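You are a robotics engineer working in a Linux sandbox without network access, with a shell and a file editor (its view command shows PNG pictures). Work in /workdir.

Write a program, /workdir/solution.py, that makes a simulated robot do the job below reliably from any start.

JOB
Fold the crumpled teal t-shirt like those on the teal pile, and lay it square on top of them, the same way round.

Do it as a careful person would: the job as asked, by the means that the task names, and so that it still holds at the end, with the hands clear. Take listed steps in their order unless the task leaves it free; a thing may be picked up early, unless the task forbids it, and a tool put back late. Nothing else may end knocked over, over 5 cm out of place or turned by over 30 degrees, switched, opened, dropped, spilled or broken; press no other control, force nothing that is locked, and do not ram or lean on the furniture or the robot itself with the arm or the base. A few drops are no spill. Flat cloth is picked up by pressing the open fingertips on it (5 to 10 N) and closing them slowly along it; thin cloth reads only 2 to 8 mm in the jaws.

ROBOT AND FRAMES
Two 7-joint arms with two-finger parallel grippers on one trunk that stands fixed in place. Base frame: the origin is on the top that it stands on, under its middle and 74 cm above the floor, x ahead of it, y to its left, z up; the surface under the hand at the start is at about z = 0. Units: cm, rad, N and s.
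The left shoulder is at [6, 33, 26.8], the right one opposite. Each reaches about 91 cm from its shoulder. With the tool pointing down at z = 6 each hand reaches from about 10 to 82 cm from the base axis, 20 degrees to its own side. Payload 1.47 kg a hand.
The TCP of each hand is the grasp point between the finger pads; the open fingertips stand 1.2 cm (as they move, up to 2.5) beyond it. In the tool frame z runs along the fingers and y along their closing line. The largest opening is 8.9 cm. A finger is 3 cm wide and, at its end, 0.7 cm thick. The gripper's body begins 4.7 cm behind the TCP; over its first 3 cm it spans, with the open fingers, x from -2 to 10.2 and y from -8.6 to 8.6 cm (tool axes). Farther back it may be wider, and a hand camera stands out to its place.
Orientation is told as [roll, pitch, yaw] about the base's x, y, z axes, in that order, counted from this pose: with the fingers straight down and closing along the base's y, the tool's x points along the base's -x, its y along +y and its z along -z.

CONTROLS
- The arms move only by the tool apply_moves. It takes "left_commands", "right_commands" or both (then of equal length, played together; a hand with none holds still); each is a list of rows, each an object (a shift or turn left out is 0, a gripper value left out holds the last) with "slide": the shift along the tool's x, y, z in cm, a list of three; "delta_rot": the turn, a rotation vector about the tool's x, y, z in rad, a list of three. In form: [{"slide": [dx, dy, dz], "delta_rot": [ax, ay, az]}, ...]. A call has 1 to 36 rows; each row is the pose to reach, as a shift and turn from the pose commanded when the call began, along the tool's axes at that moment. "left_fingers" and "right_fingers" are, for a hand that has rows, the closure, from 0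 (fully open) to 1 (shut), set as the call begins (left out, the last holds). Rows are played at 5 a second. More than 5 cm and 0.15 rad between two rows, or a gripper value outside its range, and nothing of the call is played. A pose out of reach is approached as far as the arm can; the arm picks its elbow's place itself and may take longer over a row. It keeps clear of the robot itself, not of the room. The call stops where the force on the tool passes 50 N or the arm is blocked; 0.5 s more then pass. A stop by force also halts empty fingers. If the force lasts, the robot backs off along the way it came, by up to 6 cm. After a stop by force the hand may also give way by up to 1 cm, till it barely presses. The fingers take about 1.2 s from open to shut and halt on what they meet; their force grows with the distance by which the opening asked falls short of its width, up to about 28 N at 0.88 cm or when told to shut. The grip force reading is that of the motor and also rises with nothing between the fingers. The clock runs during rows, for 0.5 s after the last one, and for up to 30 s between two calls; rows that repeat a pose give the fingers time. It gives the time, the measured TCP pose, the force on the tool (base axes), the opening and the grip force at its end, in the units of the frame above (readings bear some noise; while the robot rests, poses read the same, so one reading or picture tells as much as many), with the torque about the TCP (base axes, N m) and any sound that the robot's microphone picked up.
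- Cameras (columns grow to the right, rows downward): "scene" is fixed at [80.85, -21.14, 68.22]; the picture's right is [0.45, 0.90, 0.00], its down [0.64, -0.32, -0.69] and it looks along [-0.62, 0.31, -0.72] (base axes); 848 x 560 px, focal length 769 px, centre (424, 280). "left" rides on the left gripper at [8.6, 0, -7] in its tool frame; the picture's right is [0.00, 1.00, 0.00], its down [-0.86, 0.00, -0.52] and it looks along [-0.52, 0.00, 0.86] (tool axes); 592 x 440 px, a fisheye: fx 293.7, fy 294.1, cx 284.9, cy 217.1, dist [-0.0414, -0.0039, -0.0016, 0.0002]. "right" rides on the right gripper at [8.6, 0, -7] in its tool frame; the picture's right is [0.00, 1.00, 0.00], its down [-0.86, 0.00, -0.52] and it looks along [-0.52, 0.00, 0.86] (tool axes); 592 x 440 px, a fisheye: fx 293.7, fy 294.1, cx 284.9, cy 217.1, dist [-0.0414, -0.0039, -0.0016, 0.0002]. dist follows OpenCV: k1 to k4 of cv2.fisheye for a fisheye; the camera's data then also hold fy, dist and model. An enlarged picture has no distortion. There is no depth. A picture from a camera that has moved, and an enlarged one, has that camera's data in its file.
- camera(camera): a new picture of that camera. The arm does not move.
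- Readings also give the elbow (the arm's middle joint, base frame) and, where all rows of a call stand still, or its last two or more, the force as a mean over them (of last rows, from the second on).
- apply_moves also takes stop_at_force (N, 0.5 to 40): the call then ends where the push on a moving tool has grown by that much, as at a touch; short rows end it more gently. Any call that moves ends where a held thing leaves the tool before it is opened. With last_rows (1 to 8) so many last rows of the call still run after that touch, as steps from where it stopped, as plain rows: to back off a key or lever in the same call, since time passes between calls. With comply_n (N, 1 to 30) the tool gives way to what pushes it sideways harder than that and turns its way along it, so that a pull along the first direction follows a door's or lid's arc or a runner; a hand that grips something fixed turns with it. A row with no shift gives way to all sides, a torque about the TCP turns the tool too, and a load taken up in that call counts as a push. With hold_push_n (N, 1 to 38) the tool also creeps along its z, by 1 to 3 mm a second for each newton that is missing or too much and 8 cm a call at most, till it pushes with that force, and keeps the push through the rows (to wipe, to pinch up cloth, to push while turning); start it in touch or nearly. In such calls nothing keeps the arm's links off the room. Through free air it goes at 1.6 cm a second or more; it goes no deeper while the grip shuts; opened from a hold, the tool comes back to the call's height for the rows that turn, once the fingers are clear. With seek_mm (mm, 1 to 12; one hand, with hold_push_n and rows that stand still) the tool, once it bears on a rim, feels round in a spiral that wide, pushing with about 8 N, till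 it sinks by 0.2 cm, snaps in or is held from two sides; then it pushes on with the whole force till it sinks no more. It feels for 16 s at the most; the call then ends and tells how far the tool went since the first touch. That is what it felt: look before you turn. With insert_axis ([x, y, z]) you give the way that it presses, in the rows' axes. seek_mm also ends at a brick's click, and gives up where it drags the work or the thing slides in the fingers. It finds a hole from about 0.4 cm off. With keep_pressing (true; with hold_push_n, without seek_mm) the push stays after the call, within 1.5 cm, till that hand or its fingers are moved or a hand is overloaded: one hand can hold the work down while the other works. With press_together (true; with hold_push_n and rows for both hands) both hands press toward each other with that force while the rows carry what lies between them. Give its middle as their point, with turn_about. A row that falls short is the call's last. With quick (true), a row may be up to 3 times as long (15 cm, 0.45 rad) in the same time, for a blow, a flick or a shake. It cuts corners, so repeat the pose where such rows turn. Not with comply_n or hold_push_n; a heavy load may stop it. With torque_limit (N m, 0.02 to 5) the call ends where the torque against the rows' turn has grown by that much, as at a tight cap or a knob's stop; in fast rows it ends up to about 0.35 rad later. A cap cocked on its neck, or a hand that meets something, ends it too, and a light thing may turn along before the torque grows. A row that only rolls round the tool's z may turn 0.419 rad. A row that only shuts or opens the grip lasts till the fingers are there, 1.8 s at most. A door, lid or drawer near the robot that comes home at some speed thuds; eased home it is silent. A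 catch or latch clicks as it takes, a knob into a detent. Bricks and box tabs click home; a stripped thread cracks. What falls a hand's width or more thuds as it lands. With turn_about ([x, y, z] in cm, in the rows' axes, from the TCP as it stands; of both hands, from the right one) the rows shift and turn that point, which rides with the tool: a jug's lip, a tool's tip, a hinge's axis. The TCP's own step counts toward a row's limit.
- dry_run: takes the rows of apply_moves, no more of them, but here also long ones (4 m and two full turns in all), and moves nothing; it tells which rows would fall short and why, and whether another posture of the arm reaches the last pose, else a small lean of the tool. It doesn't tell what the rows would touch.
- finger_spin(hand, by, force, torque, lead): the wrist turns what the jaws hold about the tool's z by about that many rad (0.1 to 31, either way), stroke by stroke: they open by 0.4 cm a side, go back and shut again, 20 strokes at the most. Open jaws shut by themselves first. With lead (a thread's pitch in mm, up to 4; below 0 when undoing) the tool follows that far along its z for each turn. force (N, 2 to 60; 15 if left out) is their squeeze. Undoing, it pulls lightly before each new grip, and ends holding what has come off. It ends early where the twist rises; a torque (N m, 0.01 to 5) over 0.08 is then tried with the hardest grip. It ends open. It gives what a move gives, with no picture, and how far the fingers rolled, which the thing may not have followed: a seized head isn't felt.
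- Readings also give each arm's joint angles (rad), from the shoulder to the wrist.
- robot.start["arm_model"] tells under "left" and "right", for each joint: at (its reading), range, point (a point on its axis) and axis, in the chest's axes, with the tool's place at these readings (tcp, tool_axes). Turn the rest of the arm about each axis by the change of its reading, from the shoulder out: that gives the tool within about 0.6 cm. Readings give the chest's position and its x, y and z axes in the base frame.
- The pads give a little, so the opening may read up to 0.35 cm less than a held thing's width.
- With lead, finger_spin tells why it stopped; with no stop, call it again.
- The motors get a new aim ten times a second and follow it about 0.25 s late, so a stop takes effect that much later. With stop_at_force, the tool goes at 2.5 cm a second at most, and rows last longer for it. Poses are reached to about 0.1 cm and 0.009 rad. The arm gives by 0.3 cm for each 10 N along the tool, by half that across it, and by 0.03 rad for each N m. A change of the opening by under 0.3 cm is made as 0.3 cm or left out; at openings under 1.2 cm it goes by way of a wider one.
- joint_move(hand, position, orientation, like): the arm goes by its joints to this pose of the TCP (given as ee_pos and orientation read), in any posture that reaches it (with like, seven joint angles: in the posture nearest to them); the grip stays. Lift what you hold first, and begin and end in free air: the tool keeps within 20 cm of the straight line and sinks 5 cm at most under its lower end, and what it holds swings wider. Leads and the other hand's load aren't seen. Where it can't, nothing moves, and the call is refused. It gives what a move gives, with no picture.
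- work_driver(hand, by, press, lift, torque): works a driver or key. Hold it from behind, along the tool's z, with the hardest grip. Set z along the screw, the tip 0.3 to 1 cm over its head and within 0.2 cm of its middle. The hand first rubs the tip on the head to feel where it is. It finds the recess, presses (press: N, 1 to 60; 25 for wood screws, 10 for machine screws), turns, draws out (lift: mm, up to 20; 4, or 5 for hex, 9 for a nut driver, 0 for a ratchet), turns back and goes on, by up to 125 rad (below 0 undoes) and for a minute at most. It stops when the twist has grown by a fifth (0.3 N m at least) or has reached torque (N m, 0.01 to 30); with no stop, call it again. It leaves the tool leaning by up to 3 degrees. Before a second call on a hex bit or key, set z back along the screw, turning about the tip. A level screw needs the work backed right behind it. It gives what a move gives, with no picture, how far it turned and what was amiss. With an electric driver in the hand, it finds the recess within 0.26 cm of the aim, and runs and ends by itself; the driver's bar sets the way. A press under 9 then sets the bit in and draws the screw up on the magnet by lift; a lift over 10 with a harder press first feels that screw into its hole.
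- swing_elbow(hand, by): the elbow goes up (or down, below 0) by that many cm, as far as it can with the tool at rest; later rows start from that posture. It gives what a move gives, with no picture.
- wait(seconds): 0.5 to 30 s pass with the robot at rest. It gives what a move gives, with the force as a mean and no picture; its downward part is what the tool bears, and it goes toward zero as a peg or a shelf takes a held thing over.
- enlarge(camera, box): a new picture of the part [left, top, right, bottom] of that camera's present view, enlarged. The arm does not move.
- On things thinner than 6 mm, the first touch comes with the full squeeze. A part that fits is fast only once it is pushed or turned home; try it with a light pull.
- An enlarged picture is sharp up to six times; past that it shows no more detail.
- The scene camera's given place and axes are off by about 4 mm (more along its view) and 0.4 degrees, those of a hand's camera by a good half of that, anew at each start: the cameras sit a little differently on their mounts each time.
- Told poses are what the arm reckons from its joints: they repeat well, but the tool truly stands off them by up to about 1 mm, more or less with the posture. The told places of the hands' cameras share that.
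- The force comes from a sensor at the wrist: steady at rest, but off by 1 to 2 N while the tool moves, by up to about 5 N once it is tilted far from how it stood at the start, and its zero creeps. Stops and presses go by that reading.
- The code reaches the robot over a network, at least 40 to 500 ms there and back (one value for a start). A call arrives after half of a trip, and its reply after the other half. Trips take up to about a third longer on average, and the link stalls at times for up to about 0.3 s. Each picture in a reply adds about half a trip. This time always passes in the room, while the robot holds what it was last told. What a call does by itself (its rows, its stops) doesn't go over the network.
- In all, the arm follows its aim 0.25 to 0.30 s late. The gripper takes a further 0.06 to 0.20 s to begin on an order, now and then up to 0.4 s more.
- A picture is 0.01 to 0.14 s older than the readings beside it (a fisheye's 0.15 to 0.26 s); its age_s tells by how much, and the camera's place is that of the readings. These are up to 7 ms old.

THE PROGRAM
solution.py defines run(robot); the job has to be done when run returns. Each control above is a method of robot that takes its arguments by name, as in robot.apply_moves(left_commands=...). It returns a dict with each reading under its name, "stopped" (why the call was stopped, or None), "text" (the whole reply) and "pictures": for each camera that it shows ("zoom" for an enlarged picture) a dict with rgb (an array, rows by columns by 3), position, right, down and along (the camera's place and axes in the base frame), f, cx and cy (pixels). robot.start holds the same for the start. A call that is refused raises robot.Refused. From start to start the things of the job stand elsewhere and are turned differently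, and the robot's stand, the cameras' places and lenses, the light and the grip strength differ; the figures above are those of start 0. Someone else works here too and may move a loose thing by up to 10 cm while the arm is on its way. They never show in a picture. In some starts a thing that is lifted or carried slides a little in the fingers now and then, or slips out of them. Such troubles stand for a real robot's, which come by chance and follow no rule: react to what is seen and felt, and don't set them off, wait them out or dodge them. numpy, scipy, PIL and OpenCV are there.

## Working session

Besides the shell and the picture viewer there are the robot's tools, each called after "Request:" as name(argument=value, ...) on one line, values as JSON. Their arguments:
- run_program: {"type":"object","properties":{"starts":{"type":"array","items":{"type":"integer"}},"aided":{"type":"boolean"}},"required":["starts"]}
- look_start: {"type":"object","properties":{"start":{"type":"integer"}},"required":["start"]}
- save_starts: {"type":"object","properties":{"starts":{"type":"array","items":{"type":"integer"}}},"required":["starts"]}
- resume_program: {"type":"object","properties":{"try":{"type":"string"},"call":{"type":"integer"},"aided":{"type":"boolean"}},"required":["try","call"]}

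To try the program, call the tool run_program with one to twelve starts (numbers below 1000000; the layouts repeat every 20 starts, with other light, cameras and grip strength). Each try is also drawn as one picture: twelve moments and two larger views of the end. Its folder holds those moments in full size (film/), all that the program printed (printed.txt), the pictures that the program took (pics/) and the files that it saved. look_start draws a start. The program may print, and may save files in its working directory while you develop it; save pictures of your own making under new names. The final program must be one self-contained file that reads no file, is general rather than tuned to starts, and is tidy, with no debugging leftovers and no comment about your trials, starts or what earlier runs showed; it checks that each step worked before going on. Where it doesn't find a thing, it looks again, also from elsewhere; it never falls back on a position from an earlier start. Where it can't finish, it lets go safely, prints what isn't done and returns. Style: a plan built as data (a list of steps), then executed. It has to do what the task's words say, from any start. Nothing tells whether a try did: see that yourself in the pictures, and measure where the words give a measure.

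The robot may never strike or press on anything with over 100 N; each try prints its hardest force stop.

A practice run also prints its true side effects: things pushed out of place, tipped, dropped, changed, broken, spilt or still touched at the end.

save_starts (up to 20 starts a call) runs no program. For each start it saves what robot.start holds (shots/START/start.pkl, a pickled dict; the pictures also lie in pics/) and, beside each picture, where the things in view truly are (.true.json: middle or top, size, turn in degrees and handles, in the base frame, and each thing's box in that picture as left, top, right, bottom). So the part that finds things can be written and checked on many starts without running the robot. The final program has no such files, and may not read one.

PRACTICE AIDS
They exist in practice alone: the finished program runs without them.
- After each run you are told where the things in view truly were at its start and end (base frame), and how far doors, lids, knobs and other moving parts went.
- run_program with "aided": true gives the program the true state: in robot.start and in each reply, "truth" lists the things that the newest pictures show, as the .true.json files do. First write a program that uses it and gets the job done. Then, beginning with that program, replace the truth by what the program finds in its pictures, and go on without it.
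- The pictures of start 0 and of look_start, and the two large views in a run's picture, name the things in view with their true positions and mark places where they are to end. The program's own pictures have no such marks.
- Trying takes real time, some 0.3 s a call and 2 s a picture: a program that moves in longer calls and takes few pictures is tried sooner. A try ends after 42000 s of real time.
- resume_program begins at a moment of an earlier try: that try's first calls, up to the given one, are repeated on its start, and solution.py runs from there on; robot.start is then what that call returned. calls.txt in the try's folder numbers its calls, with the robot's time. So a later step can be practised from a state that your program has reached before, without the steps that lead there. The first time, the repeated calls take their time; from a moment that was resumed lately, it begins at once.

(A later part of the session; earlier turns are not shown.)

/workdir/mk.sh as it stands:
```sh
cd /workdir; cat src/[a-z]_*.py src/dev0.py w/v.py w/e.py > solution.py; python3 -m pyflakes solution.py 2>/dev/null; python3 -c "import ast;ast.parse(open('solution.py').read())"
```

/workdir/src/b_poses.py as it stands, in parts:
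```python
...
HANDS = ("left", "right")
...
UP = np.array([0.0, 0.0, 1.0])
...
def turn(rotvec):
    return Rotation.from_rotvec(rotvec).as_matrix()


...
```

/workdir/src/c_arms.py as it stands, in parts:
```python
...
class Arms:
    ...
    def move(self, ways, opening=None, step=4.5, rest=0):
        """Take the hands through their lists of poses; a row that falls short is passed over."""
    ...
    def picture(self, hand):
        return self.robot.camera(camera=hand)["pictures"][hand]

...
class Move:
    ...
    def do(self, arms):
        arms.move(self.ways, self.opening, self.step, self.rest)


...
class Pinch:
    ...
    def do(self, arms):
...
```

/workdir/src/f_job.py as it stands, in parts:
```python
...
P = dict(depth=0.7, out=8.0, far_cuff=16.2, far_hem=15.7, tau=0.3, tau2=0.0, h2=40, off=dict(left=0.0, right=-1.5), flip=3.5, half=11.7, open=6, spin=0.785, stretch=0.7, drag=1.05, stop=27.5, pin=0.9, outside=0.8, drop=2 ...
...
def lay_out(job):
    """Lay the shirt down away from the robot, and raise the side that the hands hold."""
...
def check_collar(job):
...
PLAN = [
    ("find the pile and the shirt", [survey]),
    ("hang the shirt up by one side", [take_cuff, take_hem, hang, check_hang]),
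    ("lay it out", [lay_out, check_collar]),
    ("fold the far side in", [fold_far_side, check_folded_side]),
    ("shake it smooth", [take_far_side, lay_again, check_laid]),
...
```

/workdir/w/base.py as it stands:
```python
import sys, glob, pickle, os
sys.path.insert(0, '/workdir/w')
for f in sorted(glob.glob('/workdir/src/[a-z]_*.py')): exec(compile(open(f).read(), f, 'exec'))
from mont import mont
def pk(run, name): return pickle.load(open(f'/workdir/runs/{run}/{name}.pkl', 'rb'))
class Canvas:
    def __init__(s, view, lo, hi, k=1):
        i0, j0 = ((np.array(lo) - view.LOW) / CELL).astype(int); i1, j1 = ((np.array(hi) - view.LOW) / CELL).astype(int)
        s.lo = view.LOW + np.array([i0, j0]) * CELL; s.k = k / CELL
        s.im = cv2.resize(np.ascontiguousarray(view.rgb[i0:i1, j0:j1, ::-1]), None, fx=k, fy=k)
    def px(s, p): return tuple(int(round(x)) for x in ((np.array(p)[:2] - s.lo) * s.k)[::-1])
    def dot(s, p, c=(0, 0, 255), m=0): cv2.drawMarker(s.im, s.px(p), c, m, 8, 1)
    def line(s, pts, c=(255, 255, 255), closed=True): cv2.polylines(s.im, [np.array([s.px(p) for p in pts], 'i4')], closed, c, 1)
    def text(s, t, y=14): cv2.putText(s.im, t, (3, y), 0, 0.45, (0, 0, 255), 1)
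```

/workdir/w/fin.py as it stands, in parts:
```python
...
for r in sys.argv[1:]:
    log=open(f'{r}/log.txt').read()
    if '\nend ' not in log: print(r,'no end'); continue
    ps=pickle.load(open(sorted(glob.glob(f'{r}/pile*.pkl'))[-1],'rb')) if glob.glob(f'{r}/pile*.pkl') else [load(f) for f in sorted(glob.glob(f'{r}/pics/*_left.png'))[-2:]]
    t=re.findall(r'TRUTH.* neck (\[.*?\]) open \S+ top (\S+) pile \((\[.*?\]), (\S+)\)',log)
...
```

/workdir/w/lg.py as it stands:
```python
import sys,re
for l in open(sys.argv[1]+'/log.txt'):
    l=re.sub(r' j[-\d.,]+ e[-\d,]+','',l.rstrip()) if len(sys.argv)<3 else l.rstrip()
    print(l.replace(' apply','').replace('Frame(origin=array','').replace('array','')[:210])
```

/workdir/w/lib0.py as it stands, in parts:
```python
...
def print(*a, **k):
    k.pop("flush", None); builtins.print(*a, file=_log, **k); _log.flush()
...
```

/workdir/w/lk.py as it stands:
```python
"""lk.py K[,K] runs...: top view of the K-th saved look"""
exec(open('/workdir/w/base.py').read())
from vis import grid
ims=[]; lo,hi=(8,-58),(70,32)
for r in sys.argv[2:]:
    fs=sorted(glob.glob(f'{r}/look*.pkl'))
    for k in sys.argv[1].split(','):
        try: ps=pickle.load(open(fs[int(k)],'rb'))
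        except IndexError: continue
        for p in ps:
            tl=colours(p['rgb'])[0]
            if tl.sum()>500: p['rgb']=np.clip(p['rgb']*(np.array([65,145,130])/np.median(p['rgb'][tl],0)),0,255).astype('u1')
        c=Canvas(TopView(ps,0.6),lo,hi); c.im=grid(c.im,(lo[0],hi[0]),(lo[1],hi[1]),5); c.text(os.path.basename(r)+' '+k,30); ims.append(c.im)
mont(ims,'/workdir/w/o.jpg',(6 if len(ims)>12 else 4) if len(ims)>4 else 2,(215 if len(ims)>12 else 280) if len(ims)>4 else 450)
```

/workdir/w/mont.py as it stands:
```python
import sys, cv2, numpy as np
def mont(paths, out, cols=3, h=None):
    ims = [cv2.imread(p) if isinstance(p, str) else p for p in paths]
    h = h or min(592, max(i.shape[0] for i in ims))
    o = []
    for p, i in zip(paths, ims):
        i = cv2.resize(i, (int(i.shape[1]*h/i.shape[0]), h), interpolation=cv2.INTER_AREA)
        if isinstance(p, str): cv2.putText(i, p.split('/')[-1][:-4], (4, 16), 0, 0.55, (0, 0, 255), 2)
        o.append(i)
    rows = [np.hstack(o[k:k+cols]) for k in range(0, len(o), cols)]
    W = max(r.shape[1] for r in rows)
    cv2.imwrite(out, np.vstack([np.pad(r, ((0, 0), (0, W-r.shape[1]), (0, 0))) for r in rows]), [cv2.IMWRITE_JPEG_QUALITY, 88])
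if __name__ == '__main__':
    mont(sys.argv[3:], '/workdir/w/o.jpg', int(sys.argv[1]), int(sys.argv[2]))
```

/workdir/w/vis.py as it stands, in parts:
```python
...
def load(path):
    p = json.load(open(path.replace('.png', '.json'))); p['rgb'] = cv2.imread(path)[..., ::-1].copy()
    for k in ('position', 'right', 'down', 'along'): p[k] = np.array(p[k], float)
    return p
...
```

```bash
cd /workdir && sed -i "s|sorted(glob.glob(f'{r}/pile\*.pkl'))\[-1\],'rb')) if|sorted(glob.glob(f'{r}/pile*.pkl'))[int(os.environ.get('K',-1))],'rb')) if|" w/fin.py && sed -i "s/6,368)/6,300)/" w/fin.py && K=-2 python3 w/fin.py runs/040_* | cut -c1-85 && cp w/o.jpg w/o1.jpg && python3 w/fin.py runs/040_* && python3 -c "
import cv2,numpy as np
cv2.imwrite('w/o.jpg',np.vstack([cv2.imread('w/o1.jpg'),cv2.imread('w/o.jpg')]))"; grep -h "TRUTH before" runs/040_*/log.txt | sed 's/.*neck/neck/; s/box.*//'
```

```text
040_start160 u -18.2..17.8 (36.0) v -14.0..15.1 (29.1) fill 0.88 h [5.  5.8 6.8] top 
040_start161 u -16.8..17.6 (34.4) v -14.4..14.0 (28.4) fill 0.91 h [6.  6.8 7.6] top 
040_start162 u -17.5..18.5 (36.0) v -14.9..14.1 (29.0) fill 0.91 h [5.  6.  6.8] top 
040_start163 u -17.4..17.9 (35.2) v -13.8..14.4 (28.1) fill 0.90 h [5.2 6.  6.8] top 
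040_start164 u -19.1..17.4 (36.5) v -14.5..15.2 (29.8) fill 0.88 h [5.4 6.4 7. ] top 
040_start167 u -18.6..17.0 (35.6) v -15.4..13.9 (29.2) fill 0.89 h [5.4 6.2 7.4] top 
040_start168 u -18.1..17.5 (35.6) v -13.9..15.8 (29.6) fill 0.90 h [5.6 6.2 7. ] top 
040_start169 u -16.5..18.8 (35.2) v -13.6..15.5 (29.1) fill 0.90 h [5.6 6.8 7.6] top 
040_start170 u -19.1..17.6 (36.8) v -14.0..14.1 (28.1) fill 0.91 h [5. 6. 7.] top 9.6
runs/040_start172 no end
040_start173 u -17.9..17.2 (35.1) v -14.8..14.0 (28.8) fill 0.91 h [6.  7.4 8.4] top 
040_start179 u -19.4..17.2 (36.6) v -15.6..15.4 (31.0) fill 0.83 h [5.2 5.8 6.8] top 
040_start160 u -18.1..17.6 (35.8) v -13.9..15.1 (29.0) fill 0.89 h [5.2 6.  7. ] top 8.0 neck [-15.9   1.4]
040_start161 u -18.2..17.8 (36.0) v -14.2..14.0 (28.2) fill 0.89 h [5.6 6.4 7.2] top 9.2 neck [-16.3   1.3]
040_start162 u -17.6..18.5 (36.1) v -15.0..14.1 (29.1) fill 0.90 h [4.8 5.8 6.6] top 7.4 neck [-15.9  -0. ]
040_start163 u -20.0..17.2 (37.2) v -14.0..14.4 (28.4) fill 0.89 h [5.6 6.8 8. ] top 10.3 neck [-17.9   0.1]
040_start164 u -19.6..17.2 (36.9) v -14.6..15.5 (30.1) fill 0.88 h [5.6 7.4 8.4] top 9.3 neck [-17.7   0.4]
040_start167 u -18.6..17.1 (35.8) v -15.5..13.9 (29.4) fill 0.89 h [5.2 5.8 7. ] top 7.9 neck [-16.4  -1.6]
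040_start168 u -19.9..17.4 (37.2) v -13.9..15.5 (29.4) fill 0.90 h [5.8 6.6 8.4] top 10.0 neck [-17.2   0. ]
040_start169 u -17.8..18.0 (35.8) v -13.8..15.5 (29.2) fill 0.88 h [5.4 6.6 7.4] top 8.1 neck [-15.8   1.9]
040_start170 u -20.4..17.5 (37.9) v -14.0..14.6 (28.6) fill 0.89 h [4.6 6.  7.8] top 9.6 neck [-19.2   0.2]
runs/040_start172 no end
040_start173 u -18.2..17.2 (35.5) v -14.8..13.9 (28.6) fill 0.90 h [5.6 7.4 8.6] top 9.0 neck [-16.5   0.5]
040_start179 u -20.0..16.8 (36.8) v -16.0..15.4 (31.4) fill 0.84 h [5.4 6.4 7.6] top 8.6 neck [-18.3   0.9]
neck [31.7, 46.3, 4.1] open 0.29 top 8.0 pile ([47.0, 45.0, 2.9], 91.0) 
neck [30.5, 35.9, 8.0] open 0.25 top 11.0 pile ([42.0, 34.9, 2.9], 91.0) 
neck [31.2, 44.7, 4.1] open 0.29 top 7.4 pile ([47.0, 44.9, 2.9], 91.0) 
neck [31.4, 44.5, 4.6] open 0.28 top 8.9 pile ([47.0, 44.9, 2.9], 91.0) 
neck [31.1, 50.0, 5.1] open 0.28 top 7.7 pile ([47.0, 50.0, 2.9], 91.0) 
neck [30.6, 33.1, 4.1] open 0.28 top 7.9 pile ([47.0, 35.0, 2.9], 91.0) 
neck [26.6, 49.0, 4.1] open 0.29 top 7.9 pile ([42.0, 49.9, 2.9], 91.0) 
neck [32.5, 45.8, 4.2] open 0.27 top 8.7 pile ([47.0, 44.9, 2.9], 91.0) 
neck [29.7, 45.6, 4.1] open 0.3 top 7.9 pile ([47.0, 44.9, 2.9], 91.0) 
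neck [30.6, 45.1, 4.1] open 0.27 top 9.1 pile ([47.0, 44.9, 2.9], 91.0) 
neck [26.5, 50.4, 4.4] open 0.29 top 7.7 pile ([42.0, 49.9, 2.9], 91.0) 
```

View /workdir/w/o.jpg

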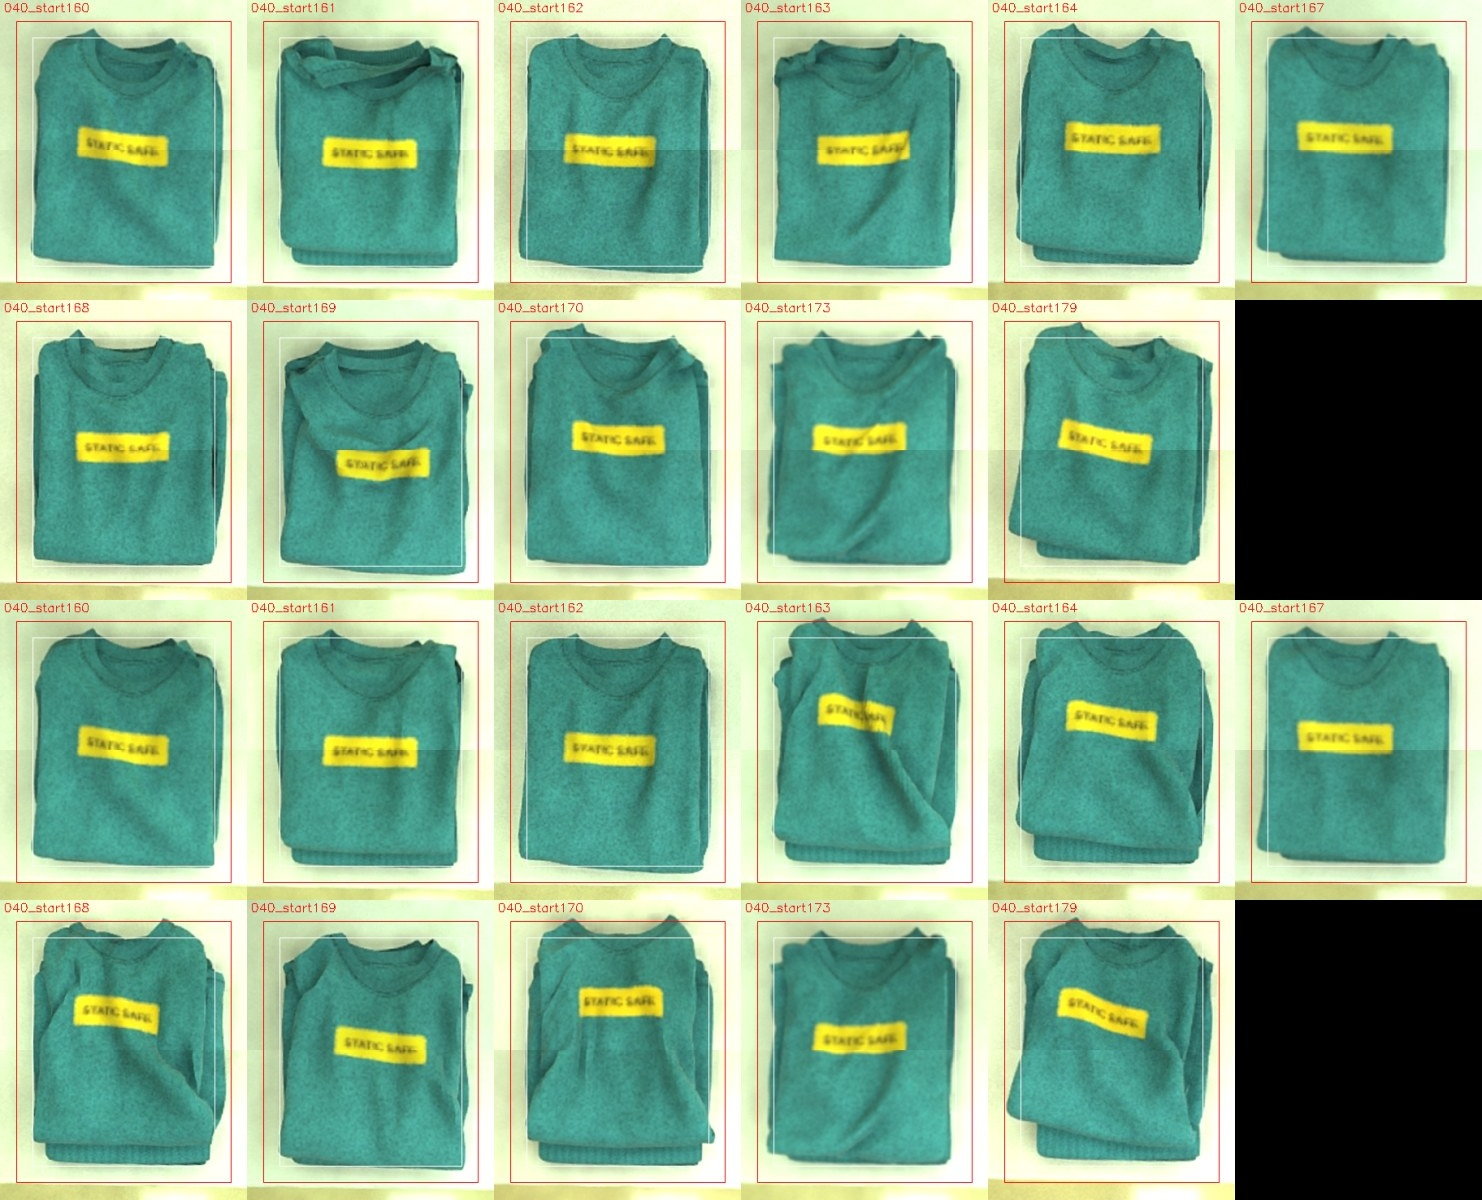

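```bash
cd /workdir && cat > w/tr.py <<'E'
"""tr.py TAG runs: truth of the shirt relative to the pile"""
import re,sys,numpy as np
A=[]
for r in sys.argv[2:]:
    log=open(f'{r}/log.txt').read()
    t=re.findall(r'TRUTH %s ?(\[\[.*?\]\]) neck (\[.*?\]) open \S+ top (\S+) pile \((\[.*?\]), (\S+)\) box (\[\[.*?\]\]) (\[.*\])'%sys.argv[1],log)
    if not t or '\nend' not in log: continue
    own,neck,top,c,yaw,box,cen=map(eval,t[-1]); a=np.radians(yaw-90); R=np.array([[np.cos(a),-np.sin(a)],[np.sin(a),np.cos(a)]])
    L=lambda p:(np.array(p)[...,:2]-c[:2])@R
    b=L(box); far=b[b[:,0]>0]; far=far[np.argsort(far[:,1])]; near=b[b[:,0]<0]; near=near[np.argsort(near[:,1])]; n=L(neck)
    seg=log[log.index('== fold_up_hem'):log.index('== lay_down')]; ws=[x for x in re.findall(r' w([\d.]+) g\d+.*?\| .*? w([\d.]+) g',seg) if float(x[0])<2 and float(x[1])<2]
    k=[i for i,x in enumerate(ws) if float(x[0])>0.55][0]
    print(r[-3:],'neck',n.round(1),'shoulders R,L',*near.round(1),'fold R,L',*far.round(1),'L %.1f'%(far[:,0].mean()-n[0]+2.2),'top',top,'hem',*ws[k-1],'end',*ws[-1])
    A.append([*n,*near.ravel(),*far.ravel(),far[:,0].mean()-n[0]+2.2])
print('median',np.median(A,0).round(1)); print('sd',np.std(A,0).round(1))
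E
python3 w/tr.py "before brush" runs/040_*; python3 w/tr.py "" runs/039_start14[0-267]; grep -h "^flat" runs/040_start*/log.txt | sed 's/.*len/len/' | cut -c1-30 | paste - - - - - | head -20; python3 w/lk.py 1 runs/040_*
```

```text
160 neck [-15.3   1.6] shoulders R,L [-16.9 -11.1] [-14.8  12.2] fold R,L [ 15.8 -14.6] [17.5 13.4] L 34.2 top 8.0 hem 0.37 0.27 end 0.71 0.92
161 neck [-11.5   1.2] shoulders R,L [-16.  -13.4] [-14.6  12.7] fold R,L [ 14.1 -13.1] [14.8 12.4] L 28.1 top 11.0 hem 0.24 0.4 end 1.12 1.28
162 neck [-15.8   0.1] shoulders R,L [-15.7 -12.3] [-15.4  12.5] fold R,L [ 16.2 -14.9] [17.7 13.3] L 35.0 top 7.4 hem 0.29 0.39 end 0.73 0.91
163 neck [-15.6  -0.1] shoulders R,L [-14.  -12.3] [-16.   12.5] fold R,L [ 16.4 -14. ] [17.2 13.1] L 34.6 top 8.9 hem 0.24 0.32 end 0.76 0.8
164 neck [-15.9   0.3] shoulders R,L [-18.4  -9.9] [-16.8  11.7] fold R,L [ 13.4 -14.3] [16.1 12.9] L 32.8 top 7.7 hem 0.2 0.36 end 0.88 1.09
167 neck [-16.4  -1.6] shoulders R,L [-16.2 -13.4] [-16.2  11.5] fold R,L [ 14.9 -15.6] [16.6 13.2] L 34.4 top 7.9 hem 0.36 0.36 end 0.76 0.83
168 neck [-15.4  -0.6] shoulders R,L [-15.5 -12.5] [-12.3  15.8] fold R,L [ 16.7 -13.8] [16.9 13.3] L 34.4 top 7.9 hem 0.29 0.36 end 0.77 0.91
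169 neck [-14.5   1.2] shoulders R,L [-13.6 -12.9] [-15.   12.9] fold R,L [ 15.8 -14.1] [18.4 14.2] L 33.7 top 8.7 hem 0.31 0.39 end 0.9 0.7
170 neck [-17.3   1. ] shoulders R,L [-18.5 -10.3] [-18.1   8.8] fold R,L [ 16.5 -13.8] [17.2 14.5] L 36.3 top 7.9 hem 0.29 0.32 end 0.72 0.92
173 neck [-16.4   0.5] shoulders R,L [-15.9 -12.2] [-16.9  11.5] fold R,L [ 15.5 -14.4] [16.6 11.8] L 34.6 top 9.1 hem 0.21 0.37 end 0.76 0.71
179 neck [-15.5   0.8] shoulders R,L [-18.  -11.8] [-13.3  15.4] fold R,L [ 12.6 -16.5] [17.8 11.2] L 32.9 top 7.7 hem 0.48 0.44 end 0.68 1.04
median [-15.6   0.5 -16.  -12.3 -15.4  12.5  15.8 -14.3  17.2  13.2  34.4]
sd [1.4 0.9 1.5 1.1 1.6 1.8 1.3 0.9 0.9 0.9 2. ]
140 neck [-12.3   0.9] shoulders R,L [-12.3 -12.1] [-14.2  10.2] fold R,L [ 19.1 -12.8] [18.8 14.4] L 33.4 top 8.3 hem 0.21 0.32 end 0.63 0.77
141 neck [-16.6   0.4] shoulders R,L [-16.  -12.9] [-15.5  12.1] fold R,L [ 15.6 -15.4] [17.4 11.7] L 35.3 top 8.1 hem 0.2 0.32 end 0.72 0.76
142 neck [-15.3   1.4] shoulders R,L [-14.6 -13.8] [-14.6  12.3] fold R,L [ 15.9 -17.2] [19.1 12.5] L 35.0 top 8.0 hem 0.29 0.43 end 0.72 0.79
146 neck [-16.4   0.1] shoulders R,L [-15.5 -13.1] [-15.8  10.6] fold R,L [ 16.2 -14.5] [16.5 14.3] L 35.0 top 8.0 hem 0.24 0.32 end 0.73 0.8
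147 neck [-15.4   1.9] shoulders R,L [-14.4 -12.6] [-14.3  12.9] fold R,L [ 16.  -15.3] [16.4 14.6] L 33.8 top 8.2 hem 0.28 0.28 end 1.04 0.87
median [-15.4   0.9 -14.6 -12.9 -14.6  12.1  16.  -15.3  17.4  14.3  35. ]
sd [1.5 0.6 1.3 0.6 0.7 1.  1.3 1.4 1.1 1.2 0.8]
len 64.6 med 65.6 collar -14.3	len 67.3 med 68.0 collar -13.2	len 67.3 med 67.8 collar -13.5	len 67.4 med 68.0 collar -13.6	len 55.3 med 55.8 collar -13.6
len 62.4 med 62.7 collar -14.3	len 66.9 med 67.4 collar -13.6	len 67.3 med 67.9 collar -13.9	len 66.2 med 66.7 collar -14.2	len 50.5 med 50.9 collar -14.1
len 63.2 med 62.1 collar -13.6	len 66.7 med 67.0 collar -12.1	len 66.7 med 67.1 collar -12.7	len 66.7 med 67.2 collar -12.7	len 56.4 med 56.7 collar -12.8
len 63.6 med 63.2 collar -13.3	len 67.5 med 67.9 collar -11.9	len 67.3 med 68.1 collar -12.3	len 67.2 med 67.9 collar -12.3	len 55.2 med 55.8 collar -12.4
len 60.7 med 57.3 collar -13.0	len 63.1 med 62.3 collar -12.6	len 65.0 med 65.6 collar -12.9	len 65.5 med 66.1 collar -13.3	len 65.4 med 65.9 collar -13.5
len 56.4 med 56.7 collar -13.3	len 64.4 med 65.3 collar -12.9	len 67.1 med 67.7 collar -11.5	len 67.4 med 68.3 collar -12.0	len 67.3 med 68.1 collar -11.8
len 51.4 med 52.1 collar -11.5	len 62.8 med 63.8 collar -13.1	len 66.4 med 67.1 collar -12.5	len 66.6 med 67.2 collar -12.9	len 66.6 med 67.1 collar -12.9
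len 57.0 med 57.4 collar -13.1	len 64.9 med 65.8 collar -14.2	len 67.6 med 68.4 collar -14.8	len 67.9 med 68.4 collar -14.5	len 68.1 med 68.6 collar -14.5
len 55.8 med 56.2 collar -14.7	len 62.4 med 62.2 collar -13.7	len 66.9 med 67.4 collar -13.0	len 67.0 med 67.7 collar -13.3	len 67.2 med 67.9 collar -13.3
len 55.9 med 56.2 collar -13.0	len 60.1 med 58.8 collar None 	len 64.2 med 64.4 collar None 	len 62.6 med 62.4 collar -13.7	len 65.8 med 66.0 collar -12.8
len 66.2 med 66.4 collar -12.9	len 66.2 med 66.4 collar -12.9	len 56.3 med 56.8 collar -12.8	len 62.1 med 62.9 collar -13.8	len 64.3 med 65.0 collar -13.0
len 65.5 med 66.4 collar -13.2	len 65.3 med 65.9 collar -13.4	len 57.1 med 57.8 collar -13.7		
```

View /workdir/w/o.jpg

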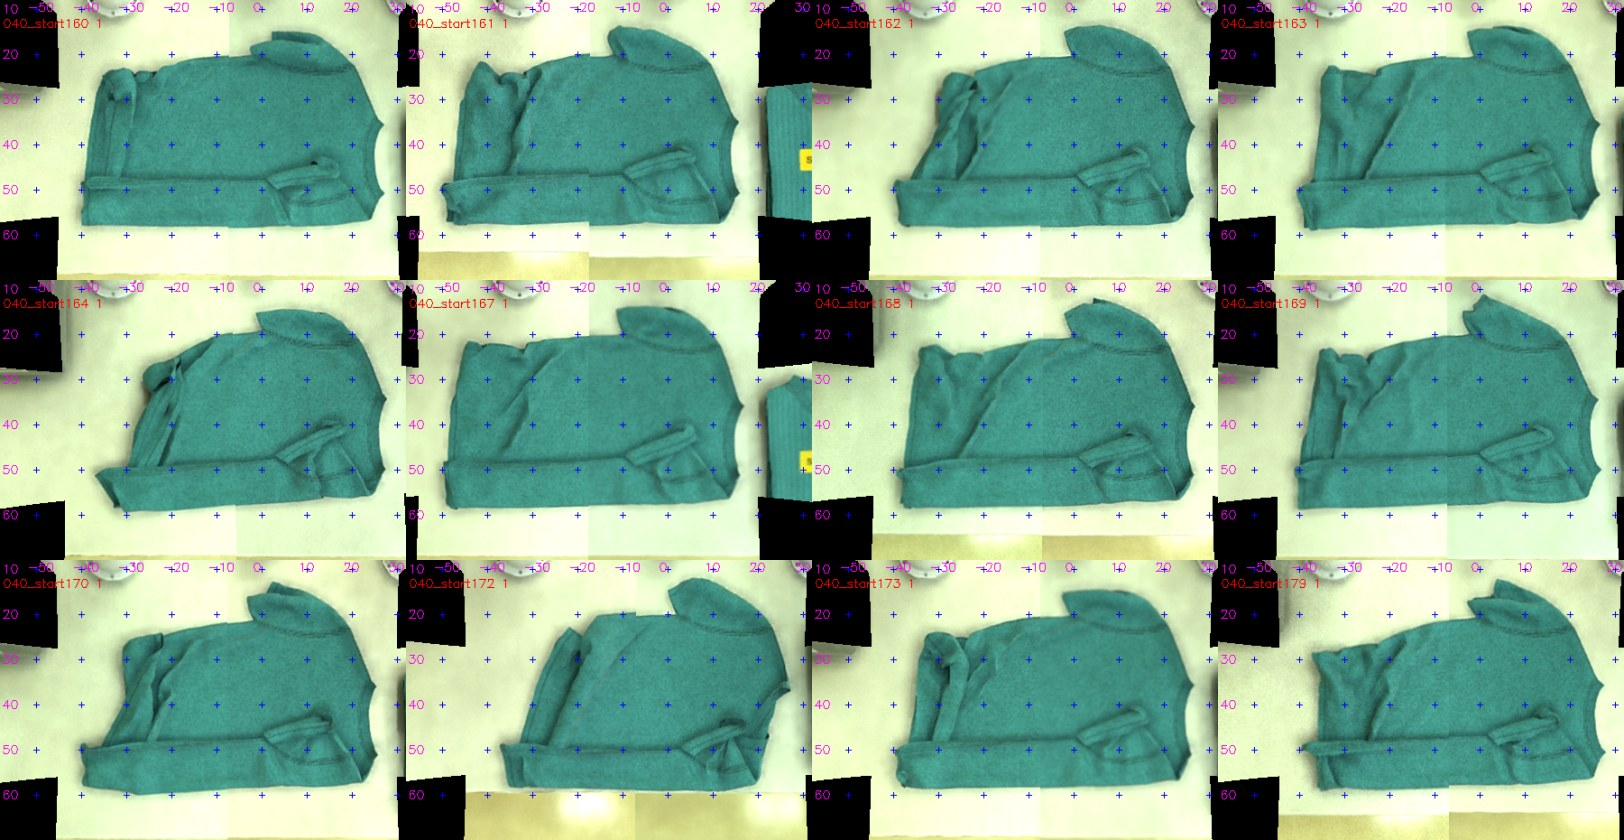

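```bash
cd /workdir && python3 - <<'E'
import re,glob,json,numpy as np
for r in sorted(glob.glob('runs/040_*')):
    log=open(r+'/log.txt').read()
    cuff=log[log.index('== take_cuff'):log.index('== lay_out')]
    w=re.findall(r' w([\d.]+) g\d+.*?\| .*? w([\d.]+) g',cuff)[-1]; span=re.findall(r'span (\S+)',log)[0][:4]
    T=re.findall(r'TRUTH.*?(\[\[.*?\]\]) neck (\[.*?\]) open.* box (\[\[.*?\]\])',cuff)[-1]; own=eval(T[0]); pos=re.findall(r'apply (\S+) o.*?\| (\S+) o',cuff)[-1]
    print(r[-3:],'cuff w',w,'span',span,end=' ')
    if '== fold_up_hem' not in log: print(); continue
    seg=log[log.index('== fold_up_hem'):]
    T=[list(map(lambda x:np.array(eval(x)),t)) for t in re.findall(r'TRUTH.*?(\[\[.*?\]\]) neck (\[.*?\]) open.* box (\[\[.*?\]\])',seg)]
    def fold(t): b=t[2]; b=b[np.argsort(b[:,1])[:2]]; return b[np.argsort(-b[:,0]),1]
    pin=np.array([float(x) for x in re.findall(r'array\(\[ ?[\d.]+ *, +([\d.]+)',re.findall(r'pins.*',seg)[0])[1::-1]])
    print('bench L R,L',(T[0][1][1]+2.2-fold(T[0])).round(1),'pin-fold',(pin-fold(T[0])).round(1),'after gather',(pin-fold(T[1])).round(1),'| brush moved hem',(T[-1][0][:2,0]-T[-2][0][:2,0]).round(1))
E
python3 - <<'E'
import json,glob
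f=sorted(glob.glob('/workdir/shots/*/pics/*.true.json')+glob.glob('/workdir/runs/040_start160/pics/*.true.json'))
for g in f[:6]:
    for t in json.load(open(g)) if isinstance(json.load(open(g)),list) else json.load(open(g)).get('things',[]):
        if 'folded' in t['name']: print(t); raise SystemExit
E
ls runs/040_start172/pics | grep -v json | tr '\n' ' '; ls runs/040_start172/film | tr '\n' ' '
```

```text
160 cuff w ('0.24', '0.37') span 54.7 bench L R,L [34.5 35. ] pin-fold [24.3 24.3] after gather [24.2 24.6] | brush moved hem [0. 0.]
161 cuff w ('0.2', '0.24') span 54.7 bench L R,L [32.8 34.9] pin-fold [22.3 23.9] after gather [21.5 23.3] | brush moved hem [-0.2  0. ]
162 cuff w ('0.23', '0.23') span 54.8 bench L R,L [34.2 35.3] pin-fold [24.1 24.6] after gather [24.6 25. ] | brush moved hem [0. 0.]
163 cuff w ('0.24', '0.24') span 54.7 bench L R,L [35.1 35.8] pin-fold [24.8 25.4] after gather [25.4 26.1] | brush moved hem [ 0.  -0.3]
164 cuff w ('0.24', '0.24') span 52.8 bench L R,L [32.5 34.5] pin-fold [22.3 24.3] after gather [23.  24.4] | brush moved hem [0. 0.]
167 cuff w ('0.25', '0.25') span 54.7 bench L R,L [33.9 34.9] pin-fold [23.7 24.3] after gather [23.5 24.1] | brush moved hem [0. 0.]
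168 cuff w ('0.24', '0.24') span 54.7 bench L R,L [35.1 35.6] pin-fold [24.7 25.2] after gather [24.9 25.3] | brush moved hem [-0.3 -0.3]
169 cuff w ('0.2', '0.23') span 55.1 bench L R,L [34.9 36.3] pin-fold [24.7 25.8] after gather [25.1 26.2] | brush moved hem [ 0.  -0.1]
170 cuff w ('0.24', '0.24') span 54.9 bench L R,L [35.4 36.7] pin-fold [24.8 25.1] after gather [25.5 25.7] | brush moved hem [-0.2 -0.6]
172 cuff w ('0.24', '0.24') span 54.8 
173 cuff w ('0.21', '0.23') span 54.5 bench L R,L [34.5 36.2] pin-fold [24.5 25.5] after gather [24.6 25.8] | brush moved hem [0. 0.]
179 cuff w ('0.24', '0.48') span 54.8 bench L R,L [33.2 33.6] pin-fold [23.6 23.5] after gather [23.7 23.7] | brush moved hem [-0.7 -0.1]
{'name': 'folded teal t-shirt', 'centre': [47.0, 45.0, 2.9], 'size': [28.6, 37.2, 2.0], 'yaw': 91.0, 'tilt': 0, 'foot_top_z': [2.0, 3.9], 'box': [345, 28, 546, 283]}
000_left.png 000_right.png 000_scene.png 005_left.png 006_right.png 008_left.png 010_left.png 013_left.png 014_right.png 016_left.png 017_zoom.png 019_left.png 021_zoom.png 023_left.png 024_zoom.png 025_left.png 027_left.png 045_left.png 051_left.png 057_left.png 064_left.png 065_right.png 067_left.png 068_right.png 083_left.png 084_right.png 085_scene.png 00_0s.png 01_16s.png 02_21s.png 03_35s.png 04_49s.png 05_64s.png 06_71s.png 07_87s.png 08_98s.png 09_111s.png 10_119s.png 11_126s.png 
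```

```bash
cd /workdir && R=runs/040_start172; python3 w/mont.py 4 330 $R/film/03_35s.png $R/film/04_49s.png $R/film/05_64s.png $R/film/06_71s.png $R/pics/027_left.png $R/pics/045_left.png $R/pics/057_left.png $(ls runs/040_start170/pics/04*_left.png | head -1)
```

```text
(no output)
```

View /workdir/w/o.jpg

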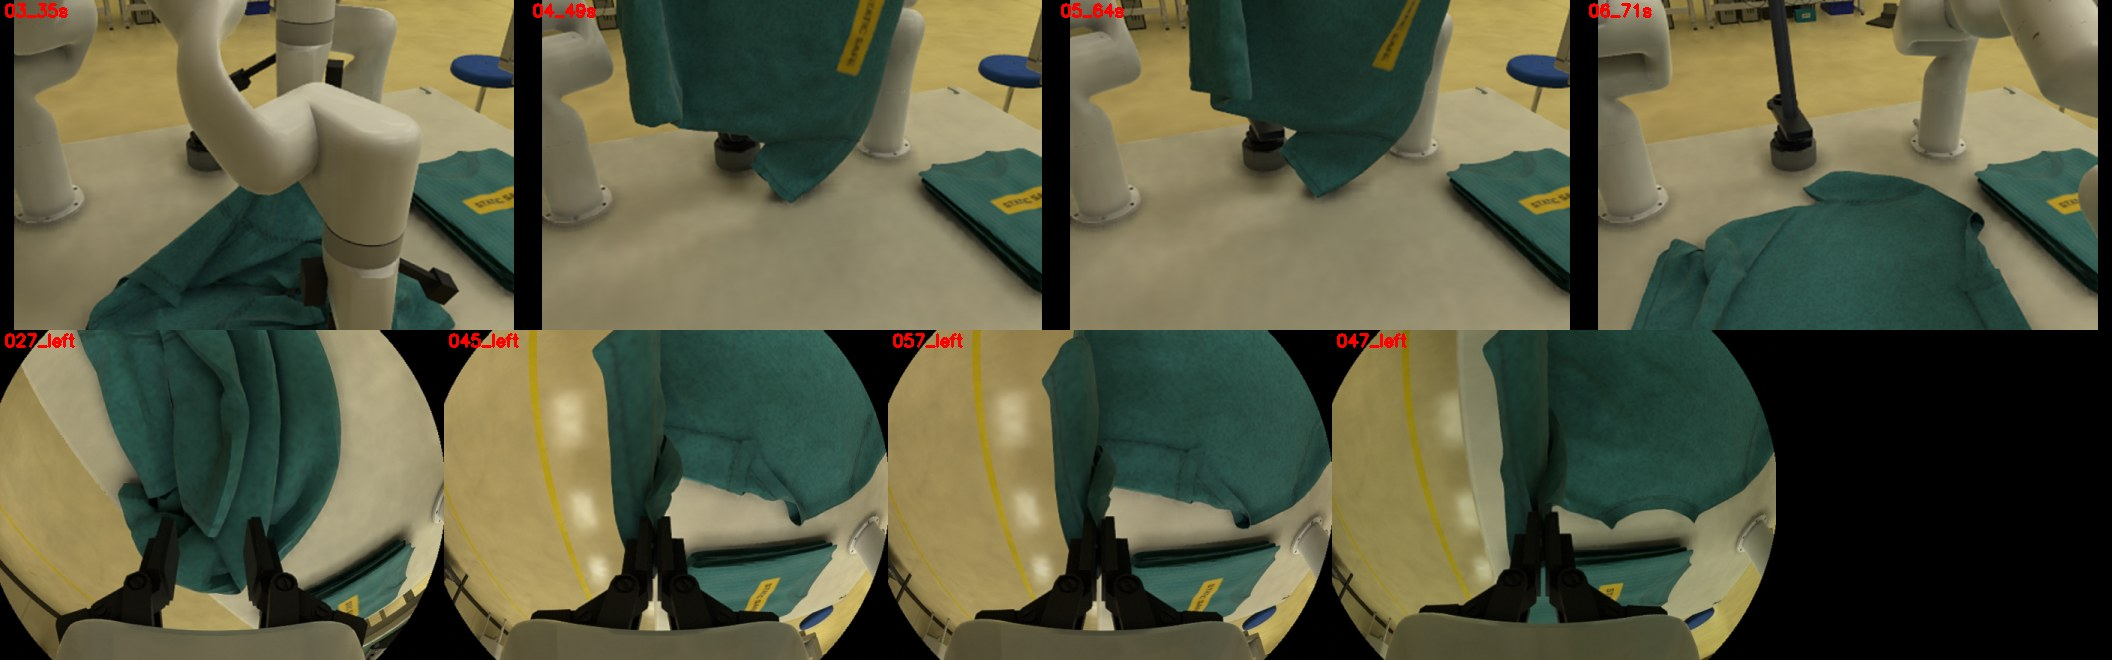

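```bash
cd /workdir && python3 w/lg.py runs/040_start172 j | sed -n '/== take_hem/,/collar at/p' | cut -c1-125 | tail -16; sed -n 36,42p runs/040_start172/calls.txt | cut -c1-100; cat > w/v.py <<'E'
def vary():
    P["unskew"] = [(24, 1), (23, 0.33), (22, -0.33), (14, -0.17)]
def resume(job):
    del PLAN[:]
    job.bench.origin[0] = 42.9
    arms, robot = job.arms, job.arms.robot
    job.attempt = 0
    for k, twist in enumerate((0, -1.0, 1.0)):
        up, down, arc_ = lay_out(job)
        for m in (up, down):
            m.ways["left"] = [(p, turn(UP * twist * np.clip((p[2] - 14) / 12, 0, 1)) @ r) for p, r in m.ways["left"]]
        if k == 0: arms.picture("left")
        up.do(arms); arms.picture("left")
        for sl in (slice(0, 2), slice(2, 3), slice(3, None)):
            arms.move({h: down.ways[h][sl] for h in HANDS})
            if k == 0 or sl.start == 2: arms.picture("left")
        arc_.do(arms)
        try: check_collar(job)
        except Flaw: pass
        builtins.print(twist, job.collar)
E
sh mk.sh
```

```text
#28 t=35 31.0,6.8,19.9 o-0.00,-0.00,1.02 F0.1,-0.3,-0.3 w0.24 g25 j0.8,-0.3,-0.0,2.5,-0.0,1.0,-1.3 e3,36,56 | 57.3,1.4,7.7 o0
#29 t=38 31.0,6.8,19.9 o-0.00,-0.00,1.02 F0.0,-0.4,-0.2 w0.24 g25 j0.8,-0.3,-0.0,2.5,-0.0,1.0,-1.3 e3,36,56 | 57.3,1.3,2.9 o0
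#30 t=40 31.0,6.8,19.9 o-0.00,-0.00,1.02 F0.1,-0.5,-0.1 w0.24 g25 j0.8,-0.3,-0.0,2.5,-0.0,1.0,-1.3 e3,36,56 | 57.2,1.4,2.9 o0
== hang
#31 t=44 37.2,16.6,54.0 o0.01,0.00,1.57 F-0.1,-0.6,-0.7 w0.24 g25 j0.6,-0.2,-0.1,1.3,-0.0,2.0,-1.1 e7,33,57 | 37.4,-34.2,53.9
#32 t=45 37.2,17.7,54.0 o0.01,0.00,1.57 F0.3,-0.9,-0.7 w0.24 g25 j0.6,-0.2,-0.1,1.3,-0.0,2.0,-1.1 e6,34,57 | 37.3,-35.2,53.9 
#33 t=46 37.3,18.7,54.0 o0.00,-0.00,1.57 F0.2,-1.8,-0.8 w0.24 g25 j0.6,-0.2,-0.1,1.3,-0.0,2.0,-1.1 e6,34,57 | 37.3,-36.2,53.8
== check_hang
span 54.86026628740713
   TRUTH  [[37.5, -37.5, 49.8], [34.2, -36.5, 6.2], [34.0, -9.2, 0.4], [37.3, 19.9, 53.0]] neck [31.3, 9.7, 17.9] open 0.15 t
== lay_out
#34 t=49 15.9,34.8,62.1 o0.00,0.56,1.57 F2.5,-1.7,-0.1 w0.24 g25 j0.6,-0.8,-0.5,1.4,0.3,2.3,-1.1 e-7,44,51 | 16.1,-18.7,70.0 
#35 t=56 72.9,14.7,5.2 o0.00,0.00,1.57 F-0.7,-0.5,0.1 w0.24 g25 j0.4,1.0,-0.2,1.0,0.2,1.1,-1.4 e32,24,38 | 65.0,-38.2,5.1 o0.
#36 t=59 59.4,14.9,17.3 o-0.00,-0.01,1.57 F-0.2,-0.6,0.0 w0.24 g25 j0.6,0.4,-0.3,1.7,0.1,1.1,-1.3 e20,26,52 | 58.9,-38.3,11.3
== check_collar
collar at None
36 58.9 s apply_moves
37 59.2 s camera
38 64.3 s apply_moves
39 70.8 s apply_moves
40 74.4 s apply_moves
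41 74.7 s camera
42 80.1 s apply_moves
```

```bash
cd /workdir && for r in runs/040_* runs/039_start15[12] runs/035_start1[23]2; do echo -n "${r: -3} "; grep -A2 "== check_hang" $r/log.txt | grep -o "neck \[[^]]*\]" | tr '\n' ' '; done; echo
```

```text
160 neck [29.4, 13.4, 18.0] 161 neck [30.1, 3.5, 16.6] 162 neck [29.1, 13.3, 18.3] 163 neck [30.3, 11.4, 17.9] 164 neck [34.2, 9.1, 17.1] 167 neck [31.7, 0.8, 18.1] 168 neck [30.4, 15.3, 17.9] 169 neck [30.5, 13.0, 16.6] 170 neck [30.7, 12.5, 17.8] 172 neck [31.3, 9.7, 17.9] 173 neck [30.3, 11.2, 17.8] 179 neck [32.4, 7.5, 19.4] 151 152 122 132 
```

Request:
resume_program(try="040_start172", call=33, aided=true)

```text
start 172: the program ran to its end; ended at 101 s after 27 calls; force stops 0; side effects: shirt is still touched; picture: runs/041_start172/film.png
truly, at the start (base frame, cm): teal t-shirt middle [43.6, -1.8, 2.0], its own corners (two of the hem, then the upper outer ends) [[56.6, 0.2, 0.2], [52.4, 3.2, 0.2], [51.9, -0.1, 0.5], [47.2, 4.3, 6.8]], the middle of its top edge [40.2, -26.3, 0.8], 26% lying open; folded teal t-shirt middle [37.0, 44.9, 2.9], turned 91.0 degrees
truly, at the end (base frame, cm): teal t-shirt middle [42.1, -2.7, 1.9], its own corners (two of the hem, then the upper outer ends) [[58.7, -37.5, 7.5], [21.9, -30.1, 0.7], [18.7, 8.7, 0.1], [59.1, 15.9, 16.2]], the middle of its top edge [40.8, 21.8, 1.1], 71% lying open; folded teal t-shirt middle [37.0, 44.9, 2.9], turned 91.0 degrees; folded teal t-shirt middle [36.4, 45.7, 0.9], turned 89.0 degrees
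0 None
-1.0 None
1.0 None
```

```bash
cd /workdir && python3 w/mont.py 6 235 runs/041_start172/pics/*_left.png; for r in runs/039_start15[12] runs/039_start14[0-4] runs/035_start1[23]2; do echo -n "${r: -3} "; grep -A1 "^span" $r/log.txt | grep -o "neck \[[^]]*\]" | tr '\n' ' '; done
```

```text
151 neck [31.1, 18.2, 17.9] 152 neck [32.4, 9.0, 18.3] 140 neck [30.7, 10.6, 18.0] 141 neck [31.7, 0.6, 16.7] 142 neck [33.6, 17.6, 14.6] 143 neck [31.9, 10.4, 17.8] 144 neck [30.1, 17.4, 17.1] 122 neck [34.2, 5.9, 18.0] 132 neck [28.7, 12.7, 17.5] 
```

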